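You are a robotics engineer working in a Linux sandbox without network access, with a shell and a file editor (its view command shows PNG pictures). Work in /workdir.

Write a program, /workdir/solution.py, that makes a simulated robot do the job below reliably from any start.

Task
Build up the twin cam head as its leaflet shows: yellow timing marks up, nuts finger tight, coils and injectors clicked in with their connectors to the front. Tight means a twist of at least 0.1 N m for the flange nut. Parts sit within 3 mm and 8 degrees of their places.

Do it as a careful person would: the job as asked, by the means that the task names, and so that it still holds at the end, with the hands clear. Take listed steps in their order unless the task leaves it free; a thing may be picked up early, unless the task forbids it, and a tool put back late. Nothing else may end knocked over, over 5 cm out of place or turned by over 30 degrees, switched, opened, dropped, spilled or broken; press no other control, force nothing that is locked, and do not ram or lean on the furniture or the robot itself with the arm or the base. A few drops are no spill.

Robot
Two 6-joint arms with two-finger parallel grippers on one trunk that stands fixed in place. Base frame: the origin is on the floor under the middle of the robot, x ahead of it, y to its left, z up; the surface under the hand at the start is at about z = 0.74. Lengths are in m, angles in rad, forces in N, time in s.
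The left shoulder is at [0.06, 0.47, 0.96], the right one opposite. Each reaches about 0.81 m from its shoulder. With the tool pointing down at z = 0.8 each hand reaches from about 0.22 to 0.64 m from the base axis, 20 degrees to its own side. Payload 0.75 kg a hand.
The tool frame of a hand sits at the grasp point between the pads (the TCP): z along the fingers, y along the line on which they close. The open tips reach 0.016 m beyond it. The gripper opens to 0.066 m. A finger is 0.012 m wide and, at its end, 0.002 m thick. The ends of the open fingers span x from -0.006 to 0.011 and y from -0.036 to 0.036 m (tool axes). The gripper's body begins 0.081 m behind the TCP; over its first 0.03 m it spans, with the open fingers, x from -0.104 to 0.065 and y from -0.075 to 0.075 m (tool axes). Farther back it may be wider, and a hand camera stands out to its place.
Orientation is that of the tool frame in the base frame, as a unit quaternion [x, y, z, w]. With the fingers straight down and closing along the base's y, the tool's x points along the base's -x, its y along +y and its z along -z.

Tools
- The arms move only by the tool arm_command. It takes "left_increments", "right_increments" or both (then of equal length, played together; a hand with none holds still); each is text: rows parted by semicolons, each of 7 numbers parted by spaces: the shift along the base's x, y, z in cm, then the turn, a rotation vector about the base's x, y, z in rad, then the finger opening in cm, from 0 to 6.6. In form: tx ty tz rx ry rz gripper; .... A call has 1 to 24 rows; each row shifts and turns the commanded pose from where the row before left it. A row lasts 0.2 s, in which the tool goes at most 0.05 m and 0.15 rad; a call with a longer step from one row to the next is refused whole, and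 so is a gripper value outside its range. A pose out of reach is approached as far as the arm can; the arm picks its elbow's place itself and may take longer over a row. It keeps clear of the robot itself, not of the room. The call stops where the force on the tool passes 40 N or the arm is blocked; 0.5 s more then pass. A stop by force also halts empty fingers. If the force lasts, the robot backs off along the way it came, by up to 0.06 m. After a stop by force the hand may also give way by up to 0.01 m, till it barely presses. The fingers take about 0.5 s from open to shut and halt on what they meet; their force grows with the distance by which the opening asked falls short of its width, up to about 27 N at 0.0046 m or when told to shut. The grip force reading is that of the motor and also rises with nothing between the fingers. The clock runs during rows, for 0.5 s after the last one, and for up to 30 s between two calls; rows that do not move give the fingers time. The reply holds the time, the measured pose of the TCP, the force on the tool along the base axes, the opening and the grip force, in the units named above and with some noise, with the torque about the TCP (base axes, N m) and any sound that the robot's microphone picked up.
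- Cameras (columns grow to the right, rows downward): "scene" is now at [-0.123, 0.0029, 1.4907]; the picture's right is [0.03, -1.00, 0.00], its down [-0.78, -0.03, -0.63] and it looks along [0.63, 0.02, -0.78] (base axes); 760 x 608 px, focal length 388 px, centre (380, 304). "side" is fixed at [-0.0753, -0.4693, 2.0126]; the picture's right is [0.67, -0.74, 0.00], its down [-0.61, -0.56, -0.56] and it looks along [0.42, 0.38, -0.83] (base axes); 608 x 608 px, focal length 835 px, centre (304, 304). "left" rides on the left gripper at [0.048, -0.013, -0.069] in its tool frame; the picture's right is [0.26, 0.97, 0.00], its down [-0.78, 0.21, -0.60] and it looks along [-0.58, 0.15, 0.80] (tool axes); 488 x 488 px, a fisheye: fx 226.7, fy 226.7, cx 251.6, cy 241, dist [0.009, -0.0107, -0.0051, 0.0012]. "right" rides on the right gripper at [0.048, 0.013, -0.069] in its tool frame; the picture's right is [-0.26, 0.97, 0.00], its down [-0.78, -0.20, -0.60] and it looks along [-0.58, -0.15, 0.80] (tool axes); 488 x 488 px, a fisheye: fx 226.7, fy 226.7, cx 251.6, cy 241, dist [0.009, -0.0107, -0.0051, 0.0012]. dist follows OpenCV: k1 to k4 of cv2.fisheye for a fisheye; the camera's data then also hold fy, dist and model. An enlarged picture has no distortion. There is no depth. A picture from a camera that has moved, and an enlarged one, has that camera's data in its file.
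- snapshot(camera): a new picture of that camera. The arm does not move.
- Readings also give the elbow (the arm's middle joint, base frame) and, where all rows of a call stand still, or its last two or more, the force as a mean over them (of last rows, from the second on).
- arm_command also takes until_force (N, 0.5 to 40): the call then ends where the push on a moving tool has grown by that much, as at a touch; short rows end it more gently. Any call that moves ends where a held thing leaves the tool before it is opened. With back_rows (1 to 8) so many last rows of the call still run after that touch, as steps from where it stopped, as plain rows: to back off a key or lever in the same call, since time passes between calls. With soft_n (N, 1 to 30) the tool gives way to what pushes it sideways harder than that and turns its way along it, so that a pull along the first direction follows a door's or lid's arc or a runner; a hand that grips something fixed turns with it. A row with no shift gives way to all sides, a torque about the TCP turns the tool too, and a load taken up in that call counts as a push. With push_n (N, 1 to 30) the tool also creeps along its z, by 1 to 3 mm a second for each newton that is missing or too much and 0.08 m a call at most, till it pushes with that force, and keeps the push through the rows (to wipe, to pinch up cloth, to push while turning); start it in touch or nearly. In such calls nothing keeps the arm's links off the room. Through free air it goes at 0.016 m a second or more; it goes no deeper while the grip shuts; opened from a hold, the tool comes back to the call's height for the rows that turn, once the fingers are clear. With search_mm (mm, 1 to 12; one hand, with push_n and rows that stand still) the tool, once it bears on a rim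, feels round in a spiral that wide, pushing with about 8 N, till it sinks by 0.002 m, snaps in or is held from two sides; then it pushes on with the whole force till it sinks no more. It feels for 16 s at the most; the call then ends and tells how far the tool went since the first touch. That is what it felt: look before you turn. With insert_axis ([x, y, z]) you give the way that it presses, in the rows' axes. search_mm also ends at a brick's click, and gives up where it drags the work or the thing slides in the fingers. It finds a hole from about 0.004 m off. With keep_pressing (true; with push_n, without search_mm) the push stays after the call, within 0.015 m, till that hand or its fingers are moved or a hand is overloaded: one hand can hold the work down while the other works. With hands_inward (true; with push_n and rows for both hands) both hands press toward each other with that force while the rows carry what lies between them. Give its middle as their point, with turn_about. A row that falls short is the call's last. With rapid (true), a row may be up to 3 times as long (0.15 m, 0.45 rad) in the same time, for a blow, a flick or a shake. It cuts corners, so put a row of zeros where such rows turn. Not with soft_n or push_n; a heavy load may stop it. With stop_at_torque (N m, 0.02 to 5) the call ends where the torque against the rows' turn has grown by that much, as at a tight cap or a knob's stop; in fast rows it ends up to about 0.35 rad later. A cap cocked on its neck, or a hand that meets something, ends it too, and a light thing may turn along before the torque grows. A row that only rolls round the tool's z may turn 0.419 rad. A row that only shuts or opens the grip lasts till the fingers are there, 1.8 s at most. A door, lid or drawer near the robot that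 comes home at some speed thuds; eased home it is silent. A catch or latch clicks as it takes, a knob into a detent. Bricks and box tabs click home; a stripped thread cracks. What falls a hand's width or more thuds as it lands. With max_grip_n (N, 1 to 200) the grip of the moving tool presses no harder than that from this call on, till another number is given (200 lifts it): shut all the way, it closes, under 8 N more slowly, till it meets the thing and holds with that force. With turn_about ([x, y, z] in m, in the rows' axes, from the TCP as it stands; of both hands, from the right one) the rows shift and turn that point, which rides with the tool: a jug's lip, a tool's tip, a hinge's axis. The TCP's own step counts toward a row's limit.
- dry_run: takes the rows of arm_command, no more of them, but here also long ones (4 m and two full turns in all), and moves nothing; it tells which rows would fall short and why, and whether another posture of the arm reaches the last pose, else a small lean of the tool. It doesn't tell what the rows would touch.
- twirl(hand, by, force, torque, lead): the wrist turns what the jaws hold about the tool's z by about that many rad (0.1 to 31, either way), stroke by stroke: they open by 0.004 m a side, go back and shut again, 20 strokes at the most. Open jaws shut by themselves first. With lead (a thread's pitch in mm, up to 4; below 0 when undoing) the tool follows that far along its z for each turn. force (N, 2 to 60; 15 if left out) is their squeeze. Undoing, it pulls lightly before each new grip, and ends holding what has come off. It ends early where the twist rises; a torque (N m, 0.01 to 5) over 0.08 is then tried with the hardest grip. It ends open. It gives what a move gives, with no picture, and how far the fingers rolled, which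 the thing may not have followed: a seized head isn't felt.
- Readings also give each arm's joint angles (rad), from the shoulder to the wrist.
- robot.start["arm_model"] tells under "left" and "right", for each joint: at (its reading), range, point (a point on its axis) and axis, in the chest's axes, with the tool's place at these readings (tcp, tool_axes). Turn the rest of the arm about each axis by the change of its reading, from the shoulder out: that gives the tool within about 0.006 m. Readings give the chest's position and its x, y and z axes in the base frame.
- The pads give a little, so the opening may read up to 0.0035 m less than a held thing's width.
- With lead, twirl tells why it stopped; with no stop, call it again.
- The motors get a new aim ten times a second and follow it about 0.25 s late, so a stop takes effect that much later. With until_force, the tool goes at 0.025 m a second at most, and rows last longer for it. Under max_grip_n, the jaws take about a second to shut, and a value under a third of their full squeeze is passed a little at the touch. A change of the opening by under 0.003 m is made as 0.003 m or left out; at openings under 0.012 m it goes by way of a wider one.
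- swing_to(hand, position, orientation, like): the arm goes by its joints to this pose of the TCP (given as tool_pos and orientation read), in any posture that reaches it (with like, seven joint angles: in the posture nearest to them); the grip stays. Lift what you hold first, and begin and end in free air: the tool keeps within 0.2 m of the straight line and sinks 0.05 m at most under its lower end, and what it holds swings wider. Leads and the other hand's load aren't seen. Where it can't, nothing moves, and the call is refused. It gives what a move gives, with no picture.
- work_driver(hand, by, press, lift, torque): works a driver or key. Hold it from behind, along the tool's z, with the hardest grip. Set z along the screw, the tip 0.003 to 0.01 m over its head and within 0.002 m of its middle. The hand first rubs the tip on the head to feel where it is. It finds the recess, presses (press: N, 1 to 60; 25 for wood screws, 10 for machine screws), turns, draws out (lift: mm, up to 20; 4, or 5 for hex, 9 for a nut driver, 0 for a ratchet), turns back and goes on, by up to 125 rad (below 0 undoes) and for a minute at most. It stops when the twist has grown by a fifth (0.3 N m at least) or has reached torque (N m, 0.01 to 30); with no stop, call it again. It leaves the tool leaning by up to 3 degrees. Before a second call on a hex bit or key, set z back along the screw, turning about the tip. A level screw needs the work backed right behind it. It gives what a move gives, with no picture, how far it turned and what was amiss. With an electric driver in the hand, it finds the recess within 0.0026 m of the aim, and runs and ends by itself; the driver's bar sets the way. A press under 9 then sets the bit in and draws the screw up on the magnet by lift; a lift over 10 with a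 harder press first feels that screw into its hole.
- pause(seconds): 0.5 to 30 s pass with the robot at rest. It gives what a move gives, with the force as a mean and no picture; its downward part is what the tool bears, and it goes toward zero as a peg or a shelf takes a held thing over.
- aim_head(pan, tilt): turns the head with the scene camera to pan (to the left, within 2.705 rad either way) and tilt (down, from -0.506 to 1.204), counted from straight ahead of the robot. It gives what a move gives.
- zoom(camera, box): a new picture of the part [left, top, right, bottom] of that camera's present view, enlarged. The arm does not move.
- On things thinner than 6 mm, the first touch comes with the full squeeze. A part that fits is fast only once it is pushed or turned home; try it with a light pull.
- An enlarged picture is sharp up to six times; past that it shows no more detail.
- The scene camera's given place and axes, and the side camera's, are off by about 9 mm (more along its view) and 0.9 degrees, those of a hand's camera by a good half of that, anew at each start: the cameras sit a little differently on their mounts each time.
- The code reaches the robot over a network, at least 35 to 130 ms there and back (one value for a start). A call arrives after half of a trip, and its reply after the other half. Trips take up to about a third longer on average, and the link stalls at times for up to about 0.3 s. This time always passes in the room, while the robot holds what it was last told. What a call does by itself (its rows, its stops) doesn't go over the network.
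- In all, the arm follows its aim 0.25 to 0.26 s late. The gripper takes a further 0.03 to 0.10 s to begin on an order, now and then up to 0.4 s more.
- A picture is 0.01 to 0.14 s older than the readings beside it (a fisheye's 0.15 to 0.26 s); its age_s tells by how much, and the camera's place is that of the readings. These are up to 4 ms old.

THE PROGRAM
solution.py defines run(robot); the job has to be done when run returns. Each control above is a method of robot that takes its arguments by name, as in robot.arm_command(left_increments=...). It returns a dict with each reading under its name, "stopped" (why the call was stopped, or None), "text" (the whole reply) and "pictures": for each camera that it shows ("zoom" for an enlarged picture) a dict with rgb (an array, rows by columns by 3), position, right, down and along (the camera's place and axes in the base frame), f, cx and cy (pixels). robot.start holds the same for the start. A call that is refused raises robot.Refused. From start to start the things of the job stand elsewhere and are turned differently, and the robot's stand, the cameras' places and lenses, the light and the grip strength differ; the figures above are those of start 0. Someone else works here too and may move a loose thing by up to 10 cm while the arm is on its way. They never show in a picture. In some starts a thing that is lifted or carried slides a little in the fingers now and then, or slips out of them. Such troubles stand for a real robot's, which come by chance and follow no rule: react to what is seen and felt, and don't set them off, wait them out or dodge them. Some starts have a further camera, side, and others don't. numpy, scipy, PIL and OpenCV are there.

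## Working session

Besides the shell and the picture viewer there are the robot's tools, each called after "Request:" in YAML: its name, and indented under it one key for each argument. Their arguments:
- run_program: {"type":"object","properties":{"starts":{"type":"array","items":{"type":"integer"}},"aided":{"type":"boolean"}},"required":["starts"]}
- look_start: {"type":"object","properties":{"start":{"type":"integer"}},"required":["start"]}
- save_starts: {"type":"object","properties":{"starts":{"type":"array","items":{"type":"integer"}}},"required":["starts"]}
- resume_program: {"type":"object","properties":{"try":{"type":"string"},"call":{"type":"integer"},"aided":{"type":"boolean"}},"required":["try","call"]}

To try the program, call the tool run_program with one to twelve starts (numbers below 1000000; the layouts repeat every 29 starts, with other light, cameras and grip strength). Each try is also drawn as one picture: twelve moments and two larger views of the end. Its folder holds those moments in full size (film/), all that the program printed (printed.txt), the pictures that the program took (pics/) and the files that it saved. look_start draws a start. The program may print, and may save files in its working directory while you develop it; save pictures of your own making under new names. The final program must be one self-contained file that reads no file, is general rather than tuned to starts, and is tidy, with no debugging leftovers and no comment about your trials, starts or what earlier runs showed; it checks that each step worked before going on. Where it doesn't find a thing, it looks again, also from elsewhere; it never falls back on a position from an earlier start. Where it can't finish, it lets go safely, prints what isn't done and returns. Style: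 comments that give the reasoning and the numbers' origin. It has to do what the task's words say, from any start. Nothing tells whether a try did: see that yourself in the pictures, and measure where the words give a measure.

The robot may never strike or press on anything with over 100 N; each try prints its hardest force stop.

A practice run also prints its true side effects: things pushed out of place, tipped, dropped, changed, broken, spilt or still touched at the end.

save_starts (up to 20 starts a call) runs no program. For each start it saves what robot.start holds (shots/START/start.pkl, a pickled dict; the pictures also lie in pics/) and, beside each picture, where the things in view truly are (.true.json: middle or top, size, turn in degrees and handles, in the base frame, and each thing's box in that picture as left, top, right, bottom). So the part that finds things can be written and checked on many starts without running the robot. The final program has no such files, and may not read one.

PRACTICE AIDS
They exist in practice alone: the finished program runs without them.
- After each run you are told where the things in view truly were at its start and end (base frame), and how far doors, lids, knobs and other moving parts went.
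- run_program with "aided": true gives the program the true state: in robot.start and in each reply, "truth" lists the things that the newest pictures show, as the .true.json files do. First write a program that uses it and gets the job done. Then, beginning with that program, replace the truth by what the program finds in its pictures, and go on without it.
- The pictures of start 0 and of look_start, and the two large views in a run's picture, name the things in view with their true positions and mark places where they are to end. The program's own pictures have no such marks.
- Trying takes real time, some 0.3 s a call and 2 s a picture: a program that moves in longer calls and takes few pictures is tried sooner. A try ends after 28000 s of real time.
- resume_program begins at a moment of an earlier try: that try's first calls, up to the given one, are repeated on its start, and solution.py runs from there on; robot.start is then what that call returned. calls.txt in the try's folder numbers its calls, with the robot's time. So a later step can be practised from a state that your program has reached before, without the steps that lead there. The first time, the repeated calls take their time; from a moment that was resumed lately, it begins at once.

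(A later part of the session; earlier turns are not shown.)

```bash
cd /workdir && df -h . | tail -1 && wc -l src/*.py exp/*.py && cat mk.sh && ls runs | tail -30
```

```text
/dev/vda        252G   49G   33G  61% /
    90 src/a_geom.py
   361 src/b_vision.py
   191 src/c_shapes.py
    58 src/d_kin.py
   412 src/e_arm.py
    56 src/f_look.py
   106 src/g_plan.py
   122 src/g_survey.py
    84 src/g_tumble.py
   197 src/h_parts.py
   451 src/i_cell.py
   327 src/j_job.py
    18 src/z_run.py
    53 exp/base.py
    58 exp/common.py
     3 exp/dA.py
     5 exp/dB.py
    19 exp/drops.py
    12 exp/drops2.py
    26 exp/e1.py
    16 exp/e10.py
    22 exp/e11.py
    21 exp/e12.py
    21 exp/e13.py
    22 exp/e14.py
    25 exp/e15.py
    19 exp/e16.py
    15 exp/e17.py
    23 exp/e18.py
    29 exp/e19.py
    18 exp/e2.py
    11 exp/e20.py
    10 exp/e21.py
    17 exp/e3.py
    15 exp/e4.py
    26 exp/e5.py
    43 exp/e6.py
    15 exp/e7.py
    21 exp/e8.py
    20 exp/e9.py
     2 exp/full.py
    31 exp/patch.py
     4 exp/r1.py
    19 exp/slip.py
    34 exp/slips.py
    19 exp/tip1.py
  3167 total
#!/bin/bash
# mk.sh exp/eN.py : sources up to y_, the experiment and the logging wrapper
cd /workdir; cat src/[a-y]_*.py "$@" logwrap.py > solution.py; python3 -m py_compile solution.py
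053_start6
053_start8
054_start0
054_start1
054_start2
054_start3
054_start4
054_start5
055_start30
055_start31
055_start33
055_start34
055_start38
055_start39
055_start40
055_start41
055_start42
055_start43
055_start6
055_start8
056_start58
056_start59
056_start60
056_start61
056_start62
056_start63
056_start64
056_start65
057_start62
058_start62
```

```bash
cd /workdir && cat src/a_geom.py src/b_vision.py
```

```text
import itertools
from collections import namedtuple

import cv2
import numpy as np
from scipy.fft import fft2, ifft2
from scipy.linalg import block_diag
from scipy.ndimage import minimum_filter1d
from scipy.spatial.transform import Rotation

# Lengths are in mm and angles in rad throughout; the robot's metres and centimetres
# appear only where it is called.  A pose is a 4 x 4 matrix.
DEG = np.pi / 180
X, Y, Z = np.eye(3)


def unit(v):
    v = np.asarray(v, float)
    return v / np.maximum(np.linalg.norm(v, axis=-1, keepdims=True), 1e-12)


def rot(vector):
    return Rotation.from_rotvec(np.array(vector, float)).as_matrix()


def rotvec(matrix):
    return Rotation.from_matrix(matrix).as_rotvec()


def pose(position=(0, 0, 0), matrix=np.eye(3)):
    T = np.eye(4)
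    T[:3, :3], T[:3, 3] = matrix, position
    return T


def shift(x=0.0, y=0.0, z=0.0):
    return pose((x, y, z))


def turn(vector):
    return pose(matrix=rot(vector))


def inv(T):
    return pose(-T[:3, :3].T @ T[:3, 3], T[:3, :3].T)


def apply(T, points):
    return np.asarray(points, float) @ T[:3, :3].T + T[:3, 3]


def from_six(v):
    return pose(v[:3], rot(v[3:]))


def to_six(T):
    return np.r_[T[:3, 3], rotvec(T[:3, :3])]


def yaw_of(T):
    return np.arctan2(T[1, 0], T[0, 0])


def wrap(angle, period=2 * np.pi):
    return (angle + period / 2) % period - period / 2


def lean_of(T):
    """Angle between a pose's z and the vertical."""
    return np.arccos(np.clip(T[2, 2], -1, 1))


def squared(matrix):
    """The rotation nearest to a matrix of rounded numbers."""
    u, _, vt = np.linalg.svd(matrix)
    return u @ vt


def difference(A, B):
    """The shift and the turn, in the room's axes, that take pose B to pose A."""
    return np.r_[A[:3, 3] - B[:3, 3], rotvec(A[:3, :3] @ B[:3, :3].T)]


def moved(T, by):
    return pose(T[:3, 3] + by[:3], rot(by[3:]) @ T[:3, :3])


def about(point, angle):
    """The turn about the vertical through a point."""
    return shift(*point) @ turn(angle * Z) @ shift(*-np.array(point))


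# ---------------------------------------------------------------- shapes and their fit to pictures

class Shape:
    """What a camera sees of a rigid thing: points on its sharp edges, points on the axes of
    its round faces (whose outline depends on the view) and convex solids that hide edges."""

    def __init__(self, spacing=3.0):
        self.spacing = spacing
        self.rows = []      # point, direction, length that it stands for, radius of a round face
        self.solids = []    # per solid: outward normals and offsets, middle, radius
        self.corners = []   # of all the solids

    def line(self, a, b, radius=0.0):
        a, b = np.array(a, float), np.array(b, float)
        length = np.linalg.norm(b - a)
        n = max(2, int(round(length / self.spacing)))
        for s in (np.arange(n) + 0.5) / n:
            for r in ((radius, -radius) if radius else (0.0,)):
                self.rows.append(np.r_[a + s * (b - a), unit(b - a), length / n, r])

    def outline(self, corners, closed=True):
        corners = list(corners)
        for a, b in zip(corners, corners[1:] + corners[:closed]):
            self.line(a, b)

    def circle(self, middle, radius, axis=Z, arc=(0, 2 * np.pi)):
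        u, v = plane_axes(axis)
        span = arc[1] - arc[0]
        n = max(int(span * 2.5), int(round(span * radius / self.spacing)), 2)
        for a in arc[0] + span * (np.arange(n) + 0.5) / n:
            self.rows.append(np.r_[middle + radius * (np.cos(a) * u + np.sin(a) * v),
                                   np.cos(a) * v - np.sin(a) * u, span * radius / n, 0])

    def solid(self, ring_a, ring_b):
        """The convex body between two rings of corners, a little shrunk so that it doesn't
        hide its own visible edges."""
        a, b = np.array(ring_a, float), np.array(ring_b, float)
        corners = np.vstack([a, b])
        middle = corners.mean(0)
        self.corners.extend(corners)
        normals = unit(np.vstack([np.cross(np.roll(a, -1, 0) - a, b - a),
                                  np.cross(a[1] - a[0], a[2] - a[0]), np.cross(b[1] - b[0], b[2] - b[0])]))
        normals *= np.sign(np.sum(normals * (np.vstack([a, a[0], b[0]]) - middle), 1))[:, None]
        self.solids.append((normals, (corners @ normals.T).max(0) - 0.3, middle,
                            np.linalg.norm(corners - middle, axis=1).max()))

    def prism(self, ring, along, edges=True):
        ring = np.array(ring, float)
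        self.solid(ring, ring + along)
        if edges:
            self.outline(ring)
            self.outline(ring + along)
            for p in ring:
                self.line(p, p + along)

    def box(self, xs, ys, zs, edges=True):
        self.prism(rectangle(xs, ys, zs[0]), Z * (zs[1] - zs[0]), edges)

    def slab(self, xs, ys, zs, corner):
        """A box whose upright edges are rounded: only the rim of its top is sharp."""
        for side in (0, 1):
            self.line((xs[side], ys[0] + corner, zs[1]), (xs[side], ys[1] - corner, zs[1]))
            self.line((xs[0] + corner, ys[side], zs[1]), (xs[1] - corner, ys[side], zs[1]))
        self.box(xs, ys, zs, edges=False)

    def rod(self, a, b, radius, rims=(True, True), sides=True):
        a, b = np.array(a, float), np.array(b, float)
        axis = unit(b - a)
        self.prism(polygon(a, radius, 10, axis), b - a, edges=False)
        if sides:
            self.line(a, b, radius)
        for end, wanted in zip((a, b), rims):
            if wanted:
                self.circle(end, radius, axis)

    def done(self):
        self.rows = np.array(self.rows).reshape(-1, 8)
        return self


def plane_axes(axis):
    u = unit(np.cross(Y if abs(axis[1]) < 0.9 else Z, axis))
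    return u, np.cross(axis, u)


def polygon(middle, radius, sides, axis=Z, start=0.0):
    u, v = plane_axes(axis)
    angles = start + 2 * np.pi * np.arange(sides)[:, None] / sides
    return middle + radius * (np.cos(angles) * u + np.sin(angles) * v)


def rectangle(xs, ys, z):
    return np.array([(xs[0], ys[0], z), (xs[1], ys[0], z), (xs[1], ys[1], z), (xs[0], ys[1], z)], float)


class Body:
    """A rigid thing, a hand or a camera, placed in its parent (or in the room)."""

    def __init__(self, name, T, shape=None, parent=None):
        self.name, self.T, self.shape, self.parent = name, T, shape, parent

    @property
    def world(self):
        return self.T if self.parent is None else self.parent.world @ self.T

    def rides_on(self, other):
        return self is other or (self.parent is not None and self.parent.rides_on(other))

    def attach(self, parent):
        world = self.world
        self.parent, self.T = parent, world if parent is None else inv(parent.world) @ world


class View:
    """One picture, with the body of the camera that took it (x right, y down, z ahead)."""

    def __init__(self, picture, camera):
        self.camera = camera
        self.rgb = np.asarray(picture["rgb"])
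        self.smooth = cv2.GaussianBlur(self.rgb.astype(np.float32), (0, 0), 0.7)
        self.f, self.centre = picture["f"], np.array([picture["cx"], picture["cy"]], float)
        self.dist = np.array(picture["dist"]) if picture.get("model") == "fisheye" else None
        self.size = np.array(self.rgb.shape[1::-1])
        self.fields = {}

    def field(self, blur):
        if blur not in self.fields:
            self.fields[blur] = edge_field(self.smooth, blur)
        return self.fields[blur]

    def bent(self, angle):
        return angle * (1 + sum(k * angle ** (2 * i + 2) for i, k in enumerate(self.dist)))

    def project(self, points):
        p = apply(inv(self.camera.world), points)
        if self.dist is None:
            flat = p[..., :2] / np.maximum(p[..., 2:], 1e-3)
        else:
            off = np.maximum(np.linalg.norm(p[..., :2], axis=-1, keepdims=True), 1e-9)
            flat = p[..., :2] / off * self.bent(np.minimum(np.arctan2(off, p[..., 2:]), 1.5))
        return self.centre + self.f * flat - 0.5    # the given centre counts from the picture's corner

    def rays(self, pixels):
        flat = (np.asarray(pixels, float) + 0.5 - self.centre) / self.f
        ahead = np.ones(flat.shape[:-1] + (1,))
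        if self.dist is not None:
            angle = seen = np.linalg.norm(flat, axis=-1, keepdims=True)
            for _ in range(6):
                angle = angle + seen - self.bent(angle)
            flat, ahead = unit(flat) * np.sin(angle), np.cos(angle)
        return unit(np.concatenate([flat, ahead], -1)) @ self.camera.world[:3, :3].T

    def on_level(self, pixels, z):
        """Where these pixels' rays meet the level plane at that height."""
        eye, rays = self.camera.world[:3, 3], self.rays(pixels)
        return eye + rays * (z - eye[2]) / np.minimum(rays[..., 2:], -1e-3)

    def contains(self, pixels, margin=3):
        inside = np.all((pixels > margin) & (pixels < self.size - 1 - margin), -1)
        if self.dist is not None:       # the fisheye's picture is round
            inside &= np.linalg.norm(pixels - self.centre, axis=-1) < 0.49 * self.size[0] - margin
        return inside

    def colours(self, pixels):
        return sample(self.smooth, pixels)


def edge_field(image, blur):
    """Each pixel's edge direction as (cos, sin) of twice its angle, so that clutter sums to zero."""
    gx, gy = (cv2.Sobel(image, cv2.CV_32F, *order) / 8 for order in ((1, 0), (0, 1)))
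    field = np.dstack([np.mean(gx * gx - gy * gy, 2), np.mean(2 * gx * gy, 2)])
    return cv2.GaussianBlur(field / (np.mean(gx * gx + gy * gy, 2, keepdims=True) + 30), (0, 0), blur)


def sample(image, pixels):
    flat = np.asarray(pixels, np.float32).reshape(-1, 2)
    padded = np.resize(flat, (len(flat) // 512 + 1, 512, 2))      # remap wants short sides
    found = cv2.remap(image, padded, None, cv2.INTER_LINEAR, borderMode=cv2.BORDER_REPLICATE)
    return found.reshape(padded.shape[0] * 512, -1)[:len(flat)].reshape(np.shape(pixels)[:-1] + (-1,))


def hidden(points, eye, bodies):
    """Which of these points some solid hides from the eye."""
    result = np.zeros(len(points), bool)
    for body in bodies:
        back = inv(body.world)
        start, local = apply(back, eye), apply(back, points)
        way = local - start
        towards = unit(way)
        for normals, offsets, middle, radius in body.shape.solids:
            miss = np.sum((middle - start) ** 2) - (towards @ (middle - start)) ** 2
            near = np.flatnonzero((miss < radius ** 2) & ~result)
            if len(near):
                rate = way[near] @ normals.T
                cross = (offsets - normals @ start) / np.where(np.abs(rate) < 1e-9, 1e-9, rate)
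                enter = np.maximum(np.where(rate < 0, cross, 0).max(1), 0)
                leave = np.minimum(np.where(rate < 0, 1, cross).min(1), 1)
                result[near] = enter < leave
    return result


def edge_points(body, view, rows):
    """The edge points of these rows of a shape, and their directions, in the room."""
    T = body.world
    points, directions = apply(T, rows[:, :3]), rows[:, 3:6] @ T[:3, :3].T
    if rows[:, 7].any():        # a round face's outline lies where the line of sight grazes it
        to_eye = view.camera.world[:3, 3] - points
        to_eye -= directions * np.sum(to_eye * directions, 1, keepdims=True)
        radius = rows[:, 7:8]
        sine = np.clip(radius / np.maximum(np.linalg.norm(to_eye, axis=1, keepdims=True), 1e-6), -1, 1)
        points = points + radius * (sine * unit(to_eye) + np.sqrt(1 - sine ** 2) * np.cross(directions, unit(to_eye)))
    return points, directions


class Edges:
    """The edges of one body that one view should show, and where the picture has them."""

    def __init__(self, view, body, obstacles):
        self.view, self.body = view, body
        points, _ = edge_points(body, view, body.shape.rows)
        self.index = np.flatnonzero(view.contains(view.project(points)))
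        self.index = self.index[~hidden(points[self.index], view.camera.world[:3, 3], obstacles)]
        self.rows = body.shape.rows[self.index]

    def place(self):
        self.points, directions = edge_points(self.body, self.view, self.rows)
        self.pixels = self.view.project(self.points)
        step = (self.view.project(self.points + 0.1 * directions) - self.pixels) / 0.1
        self.along = unit(step)
        self.across = self.along[:, ::-1] * (1, -1)
        # Points less than 5 px apart tell the same, so they share one vote.
        self.share = np.minimum(np.linalg.norm(step, axis=1) * self.rows[:, 6] / 5, 1)

    def contrast(self, reach):
        """The change of colour across each edge, at whole pixels out to the reach."""
        steps = np.arange(-reach - 1, reach + 2)[None, :, None, None]
        sides = np.array([-1.5, 0, 1.5])[None, None, :, None]
        spots = self.pixels[:, None, None] + steps * self.across[:, None, None] + sides * self.along[:, None, None]
        profile = self.view.colours(spots).mean(2)
        return np.linalg.norm(profile[:, 2:] - profile[:, :-2], axis=2) / np.sqrt(3)

    def match(self, doubt):
        """Pair each point with the picture's clearest edge within about `doubt` pixels."""
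        self.place()
        reach = int(2 * doubt) + 2
        c = self.contrast(reach)
        left, mid, right = c[:, :-2], c[:, 1:-1], c[:, 2:]
        offsets = np.arange(1 - reach, reach) + 0.5 * (left - right) / np.minimum(left - 2 * mid + right, -1e-6)
        strength = np.where((mid >= left) & (mid > right), np.clip((mid - 4) / 20, 0, 1), 0)   # grain reaches 4
        merit = strength * np.exp(-0.5 * np.minimum((offsets / doubt) ** 2, 50))
        best = (np.arange(len(c)), merit.argmax(1))
        self.offset = np.where(strength[best] > 0, offsets[best], 0)
        self.strength = strength[best]
        self.target = self.pixels + self.offset[:, None] * self.across

    def votes(self, within=1.0):
        """How much of the expected edge length was found in place, and how much was expected."""
        return np.sum(self.share * (self.strength > 0.15) * (np.abs(self.offset) < within)), np.sum(self.share)


def as_covariance(doubts):
    doubts = np.array(doubts, float)
    return doubts if doubts.ndim == 2 else np.diag(np.maximum(doubts, 1e-5) ** 2)


class Fit:
    """Moves the free bodies till the edges of the seen bodies lie on those in the pictures.

    `free` maps a body to its six doubts (shifts along and turns about its own axes) or to their
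    covariance, which also tie it to where it was believed to be.  `doubts` is the narrowing
    search in pixels.  With `seen` None, `views` maps each view to the bodies that it shows."""

    def __init__(self, views, seen, free, obstacles=(), doubts=(6, 4, 2.5, 1.5, 1, 1), ties=None):
        self.free = {body: np.linalg.inv(as_covariance(d)) for body, d in free.items()}
        self.ties = {body: body.T.copy() for body in free} | (ties or {})
        shown = views if seen is None else dict.fromkeys(views, seen)
        for i, doubt in enumerate(doubts):
            if i in (0, len(doubts) // 2):
                self.edges = [Edges(view, body, dict.fromkeys([*bodies, *obstacles]))
                              for view, bodies in shown.items() for body in bodies]
                self.edges = [e for e in self.edges if len(e.rows)]
            for e in self.edges:
                e.match(doubt)
            for _ in range(2 if free else 0):
                self.step(doubt)
        for e in self.edges:
            e.match(1.0)

    def step(self, doubt):
        bodies = list(self.free)
        normal = block_diag(*self.free.values())
        pull = normal @ np.concatenate([to_six(inv(b.T) @ self.ties[b]) for b in bodies])
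        for e in self.edges:
            points, _ = edge_points(e.body, e.view, e.rows)
            pixels = e.view.project(points)
            slope = np.stack([np.sum((e.view.project(points + 0.05 * axis) - pixels) * e.across, 1) / 0.05
                              for axis in np.eye(3)], 1)
            miss = np.sum((e.target - pixels) * e.across, 1)
            # An edge's points err together, hence a whole pixel of noise for each.
            weight = e.share * e.strength / (1 + (miss / (0.6 * doubt)) ** 2) / max(1.0, 0.5 * doubt) ** 2
            J = np.zeros((len(points), 6 * len(bodies)))
            for k, b in enumerate(bodies):
                sign = int(e.body.rides_on(b)) - int(e.view.camera.rides_on(b))
                if sign:
                    T = b.world
                    J[:, 6 * k:6 * k + 3] = sign * slope @ T[:3, :3]
                    J[:, 6 * k + 3:6 * k + 6] = sign * np.cross(points - T[:3, 3], slope) @ T[:3, :3]
            normal += J.T @ (J * weight[:, None])
            pull += J.T @ (weight * miss)
        covariance = np.linalg.inv(normal)
        change = covariance @ pull
        self.covariance = {b: covariance[6 * k:6 * k + 6, 6 * k:6 * k + 6] for k, b in enumerate(bodies)}
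        for k, b in enumerate(bodies):
            b.T = b.T @ from_six(change[6 * k:6 * k + 6])

    def votes(self, bodies=None, view=None):
        chosen = [e.votes() for e in self.edges
                  if (bodies is None or e.body in bodies) and view in (None, e.view)]
        return np.sum(chosen, 0) if chosen else np.zeros(2)

    def quality(self, bodies=None, view=None):
        """The share of the expected edges that the pictures show in place."""
        found, expected = self.votes(bodies, view)
        return found / (expected + 3)


def sweep(view, bodies, motions, blur, obstacles=()):
    """How well the picture shows the bodies after each of these small motions in the room."""
    edges = [e for e in (Edges(view, b, list(dict.fromkeys([*bodies, *obstacles]))) for b in bodies) if len(e.rows)]
    if not edges:
        return np.zeros(len(motions))
    for e in edges:
        e.place()
    points, across, share = (np.concatenate([getattr(e, name) for e in edges]) for name in ("points", "across", "share"))
    # 300 points spread evenly along the edges are plenty for a coarse score.
    chosen = np.searchsorted(np.cumsum(share), (np.arange(300) + 0.5) / 300 * share.sum())
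    points, (nx, ny) = points[chosen], across[chosen].T
    wanted = np.stack([nx * nx - ny * ny, 2 * nx * ny], 1)
    field, scores = view.field(blur), []
    for part in np.array_split(np.array(motions), len(motions) // 500 + 1):
        moved = points @ part[:, :3, :3].transpose(0, 2, 1) + part[:, None, :3, 3]
        scores.append(np.sum(sample(field, view.project(moved)) * wanted, 2).mean(1))
    return np.concatenate(scores)


def cast_about(views, bodies, mover, doubts, obstacles=(), blurs=(5, 3, 2), tries=2000):
    """Put a body or a camera's carrier in the best of many poses within its doubts.  Each round
    searches more narrowly round the winner of the last."""
    root = np.linalg.cholesky(as_covariance(doubts))
    random = np.random.default_rng(tries)
    for k, blur in enumerate(blurs):
        steps = random.normal(size=(tries >> k, 6)) @ root.T * 0.4 ** k
        steps[0] = 0
        changes = np.tile(np.eye(4), (len(steps), 1, 1))
        changes[:, :3, :3], changes[:, :3, 3] = rot(steps[:, 3:]), steps[:, :3]
        motions = mover.world @ changes @ inv(mover.world)
        if views[0].camera.rides_on(mover):
            motions = np.linalg.inv(motions)
        mover.T = mover.T @ changes[np.argmax(sum(sweep(view, bodies, motions, blur, obstacles) for view in views))]
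```

```bash
cd /workdir && cat src/c_shapes.py src/d_kin.py
```

```text
# ---------------------------------------------------------------- the kit
# All sizes were measured in enlarged pictures from several sides.  The head's frame stands on
# the bench under its middle: x from inlet to exhaust, y towards the sprockets' end.

DECK = 84.0         # the face with the tappet bores
SADDLE = 110.0      # the camshafts' axis, and the face that the bridges sit on
STUD_TIP = 137.5
WELL_TOP = 104.0    # the coils' tubes
BOSS_TOP = 63.0     # the injectors' bosses
TAPPET_HEIGHT, BRIDGE_HEIGHT, NUT_HEIGHT = 24.0, 18.0, 13.0
NUT_FLATS, PITCH = 13.0, 1.25
NUT_TRAVEL = 7.5    # from where its thread takes down to the bridge
INJECTOR_LENGTH, COIL_LENGTH = 63.5, 106.1
BORES = [(x, y) for x in (45, -45) for y in (-62, -26, 26, 62)]
STUDS = [(x, y) for y in (-95, 95) for x in (70, -70)]
WELLS = [(0, -44), (0, 44)]
PORTS = [(-100.5, -44), (-100.5, 44)]
LABEL_X = 73.0      # the INLET and EXHAUST labels lie this far either side of the middle


def head_shape():
    s = Shape(4)
    s.slab((-95, 95), (-144.6, 144.6), (0, 7), 9)
    s.slab((-84.8, 84.8), (-107.8, 107.8), (7, DECK), 9)
    for x, y in BORES:
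        s.circle((x, y, DECK), 15)
    for x, y in STUDS:
        s.rod((x, y, SADDLE), (x, y, STUD_TIP - 1), 4, rims=(False, False))
        s.circle((x, y, STUD_TIP), 3.1)
        s.circle((np.sign(x) * 84, np.sign(y) * 134, 11.7), 4.9)        # the plate's bolts
    for x, y in WELLS:
        s.rod((x, y, DECK), (x, y, WELL_TOP), 13.9, rims=(False, True))
        s.circle((x, y, WELL_TOP), 10.8)
    for x, y in PORTS:
        s.slab((-112.8, -80), (y - 21.9, y + 21.9), (24, BOSS_TOP), 7)
        s.circle((x, y, BOSS_TOP), 7.2)
        s.circle((-115.5, y, 35.2), 9, X)
    for side in (-1, 1):
        s.outline(rectangle((side * LABEL_X - 8, side * LABEL_X + 8), (-38, 38), DECK))
        ys = sorted((side * 86, side * 104))        # a bearing wall with its two saddles
        s.box((-80, 80), ys, (DECK, 98), edges=False)
        for xs in ((-80, -57.6), (-32.4, 32.4), (57.6, 80)):
            s.box(xs, ys, (98, SADDLE), edges=False)
            s.outline(rectangle(xs, ys, SADDLE))
        for y in ys:
            s.line((-80, y, DECK), (-80, y, SADDLE))
    ys = (-118, -111)                               # the red plate, slotted for the camshafts' tails
    s.box((-66, 66), ys, (60, 99), edges=False)
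    for xs in ((-66, -51.3), (-38.6, 38.6), (51.3, 66)):
        s.box(xs, ys, (99, 114.2), edges=False)
        s.outline(rectangle(xs, ys, 114.2))
    s.outline([(-66, -118, 114), (-66, -118, 60), (66, -118, 60), (66, -118, 114)], closed=False)
    s.outline([(-66, -111, 114), (-66, -111, 60), (-66, -118, 60)], closed=False)
    return s.done()


def tray_shape():
    s = Shape(5)
    s.slab((-52, 52), (-106, 106), (0, 6.4), 5)
    return s.done()


def stand_shape():
    """The stand of the coils and injectors."""
    s = Shape(5)
    s.slab((-22, 22), (-106, 106), (0, 19.2), 5)
    return s.done()


def cradle_shape():
    """The cradle of the camshafts."""
    s = Shape(5)
    s.box((-55.8, 55.8), (-100, 100), (0, 3), edges=False)
    s.outline(rectangle((-55.8, 55.8), (-100, 100), 3))
    for ys in ((-100, -90), (90, 100)):
        s.box((-56, 56), ys, (3, 21), edges=False)
        for xs in ((-56, -44.6), (-19.4, 19.4), (44.6, 56)):
            s.box(xs, ys, (21, 33.8), edges=False)
            s.outline(rectangle(xs, ys, 33.8))
        for y in ys:
            s.line((-56, y, 3), (-56, y, 33.8))
    return s.done()


def tappet_shape():
    """Origin in the middle of its foot."""
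    s = Shape(2.5)
    s.rod(0.7 * Z, (TAPPET_HEIGHT - 0.3) * Z, 13.95)
    s.circle(TAPPET_HEIGHT * Z, 10)         # the shim
    return s.done()


def camshaft_shape():
    """Origin in the middle of the coloured band, y towards the sprocket, z to the timing mark."""
    s = Shape(3)
    s.rod(-11 * Y, 11 * Y, 10.5)
    for side in (-1, 1):
        for a, b in ((11.5, 19.7), (32.3, 55.7), (68.3, 80)):
            s.rod(side * a * Y, side * b * Y, 10.4, rims=(False, False))
        s.rod(side * 80 * Y, side * 84 * Y, 14.5)                               # thrust collar
        s.rod(side * 85 * Y, side * 104.6 * Y, 11.3, rims=(False, True))        # journal
        heel = [(side * 15.2 * np.cos(a), 0, 15.2 * np.sin(a)) for a in np.linspace(-2.1, 2.1, 9)]
        nose = [(side * (6.7 * np.cos(a) - 16), 0, 6.7 * np.sin(a)) for a in np.linspace(2.1, 4.18, 4)]
        for middle in (side * 26, side * 62):
            ring = np.array(heel + nose) + (middle - 6.3) * Y
            s.prism(ring, 12.6 * Y, edges=False)
            s.outline(ring)
            s.outline(ring + 12.6 * Y)
    s.rod(105 * Y, 118 * Y, 10.4, rims=(False, False))
    s.rod(118 * Y, 126 * Y, 28, rims=(False, False), sides=False)               # sprocket
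    s.outline(rectangle((-3, 3), (117.7, 126.3), 29.3))                         # timing mark
    s.box((-4.1, 4.1), (-122, -108), (-10, 10))                                 # flat tail
    return s.done()


def bridge_shape():
    """Origin in the middle of its underside, x along it."""
    s = Shape(4)
    s.box((-80, 80), (-9, 9), (0, BRIDGE_HEIGHT), edges=False)
    s.outline(rectangle((-80, 80), (-9, 9), BRIDGE_HEIGHT))
    for end in (-1, 1):
        for z in (0, BRIDGE_HEIGHT):
            s.circle((end * 70, 0, z), 4.3)
        for x in (33, 57, 80):
            s.line((end * x, -9, 0), (end * x, 9, 0))
        for y in (-9, 9):
            s.outline([(end * 45 + 12 * np.cos(a), y, 12 * np.sin(a)) for a in np.linspace(0, np.pi, 6)], closed=False)
            s.line((end * 80, y, 0), (end * 80, y, BRIDGE_HEIGHT))
            s.line((end * 57, y, 0), (end * 80, y, 0))
            s.line((0, y, 0), (end * 33, y, 0))
    return s.done()


def nut_shape():
    """Origin under the flange; two of its flats face along y."""
    s = Shape(1.8)
    ring, rise = polygon(1.7 * Z, NUT_FLATS / np.sqrt(3), 6), 11 * Z
    s.prism(ring, rise, edges=False)
    for corner in ring:
        s.line(corner, corner + rise)
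    s.outline(polygon(12.9 * Z, 12 / np.sqrt(3), 6))       # the top, inside its chamfer
    for z in (0, NUT_HEIGHT):
        s.circle(z * Z, 4.75)
    s.rod(0.2 * Z, 1.35 * Z, 8.6, sides=False)
    return s.done()


def injector_shape():
    """Origin in the middle of its top; the connector points along -x."""
    s = Shape(2)
    s.rod(-10 * Z, 0 * Z, 5.9, rims=(False, True), sides=False)
    s.rod(-6.4 * Z, -3.4 * Z, 6.7, sides=False)                     # upper sealing ring
    s.rod(-45.1 * Z, -12.1 * Z, 8.85, rims=(False, False))          # the body, and its chamfered ends
    s.rod(-45.8 * Z, -11.4 * Z, 7.9, sides=False)
    s.box((-21, -8), (-6.5, 6.5), (-26.9, -16.1))
    s.rod(-62.2 * Z, -45.8 * Z, 6.7, rims=(False, False))           # the nozzle, and its tip
    s.rod(-INJECTOR_LENGTH * Z, -62.2 * Z, 5.4, rims=(True, False), sides=False)
    for z in (-54.2, -52.7):                                        # lower sealing ring
        s.circle(z * Z, 6.8)
    return s.done()


def coil_shape():
    """Origin in the middle of its top; the connector points along -x."""
    s = Shape(3)
    s.box((-14.5, 14.5), (-14.5, 14.5), (-20, -0.7), edges=False)
    s.outline(rectangle((-13, 13), (-13, 13), 0))
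    s.box((-29, -14.5), (-8.5, 8.5), (-16.1, -5.5))
    s.rod(-43.5 * Z, -20 * Z, 13.35, rims=(True, False))
    s.rod(-COIL_LENGTH * Z, -43.5 * Z, 10.5, rims=(True, False))
    return s.done()


def finger_shape(side):
    """The finger on that side of the hand's y; origin in the middle of its tip's inner edge."""
    def section(back):
        return np.array([(5.2 + 0.193 * back, side * 0.094 * back, -back),
                         (5.2 + 0.193 * back, side * (0.4 + 0.488 * back), -back),
                         (-5.2 - 0.339 * back, side * (0.4 + 0.488 * back), -back),
                         (-5.2 - 0.339 * back, side * 0.094 * back, -back)])
    s = Shape(2)
    tip, middle, root = section(0), section(38), section(52)
    for a, b in ((tip[1], middle[1]), (tip[3], middle[3]), (tip[0], tip[3])):
        s.line(a, b)
    for x in (2.7, -8.5):       # the window in the finger
        s.line((-1.4, side * 1.8, -17.7), (x, side * 3.8, -38))
    s.solid(tip + (0, -side * 0.4, 0.4), root + (0.6, -side * 0.4, 0))
    s.solid(root, root - 45 * Z)
    return s.done()


# ---------------------------------------------------------------- kinematics

JOINTS = [0, 1, 3, 4, 5, 6]     # the readings list seven joints, of which this arm has six
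DOWN = np.diag([-1.0, 1.0, -1.0])


def aim(azimuth, tilt=0.0):
    """Fingers closing level, tipped from straight down towards the azimuth."""
    return rot(azimuth * Z) @ rot(-tilt * Y) @ DOWN


def azimuth_of(hand):
    return np.arctan2(-hand[0, 1], hand[1, 1])


class Kinematics:
    def __init__(self, model, chest):
        self.at = np.array(model["at"])[JOINTS]
        self.low, self.high = np.array(model["range"])[JOINTS].T
        self.points = apply(chest, np.array(model["point"])[JOINTS] * 1000)
        self.axes = unit(np.array(model["axis"])[JOINTS]) @ chest[:3, :3].T
        self.crosses = np.array([np.cross(axis, np.eye(3)).T for axis in self.axes])
        self.tool = chest @ pose(np.array(model["tcp"]) * 1000, squared(np.array(model["tool_axes"]).T))
        self.shoulder = self.points[1]

    def bearing(self, point):
        return np.arctan2(*(point - self.shoulder)[1::-1])

    def chain(self, q):
        """The tool's pose at these joint angles, and a point on each joint's axis and its direction."""
        T, points, axes = np.eye(4), [], []
        for point, axis, K, angle in zip(self.points, self.axes, self.crosses, q - self.at):
            points.append(apply(T, point))
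            axes.append(T[:3, :3] @ axis)
            R = np.eye(3) + np.sin(angle) * K + (1 - np.cos(angle)) * K @ K
            T = T @ pose(point - R @ point, R)
        return T @ self.tool, np.array(points), np.array(axes)

    def forward(self, q):
        return self.chain(q)[0]

    def jacobian(self, q):
        T, points, axes = self.chain(q)
        return T, np.hstack([np.cross(axes, T[:3, 3] - points), axes]).T

    def inverse(self, goal, q):
        """Joint angles near q that reach the goal, or None."""
        q, weight = np.array(q, float), np.array([1, 1, 1, 200, 200, 200.0])
        for _ in range(60):
            T, J = self.jacobian(q)
            miss, J = weight * difference(goal, T), J * weight[:, None]
            if np.abs(miss).max() < 0.005:
                return q if np.all((q > self.low) & (q < self.high)) else None
            step = np.linalg.solve(J.T @ J + np.eye(6) * (0.01 + np.linalg.norm(miss)), J.T @ miss)
            q += step / max(1, np.abs(step).max() / 0.4)
        return None
```

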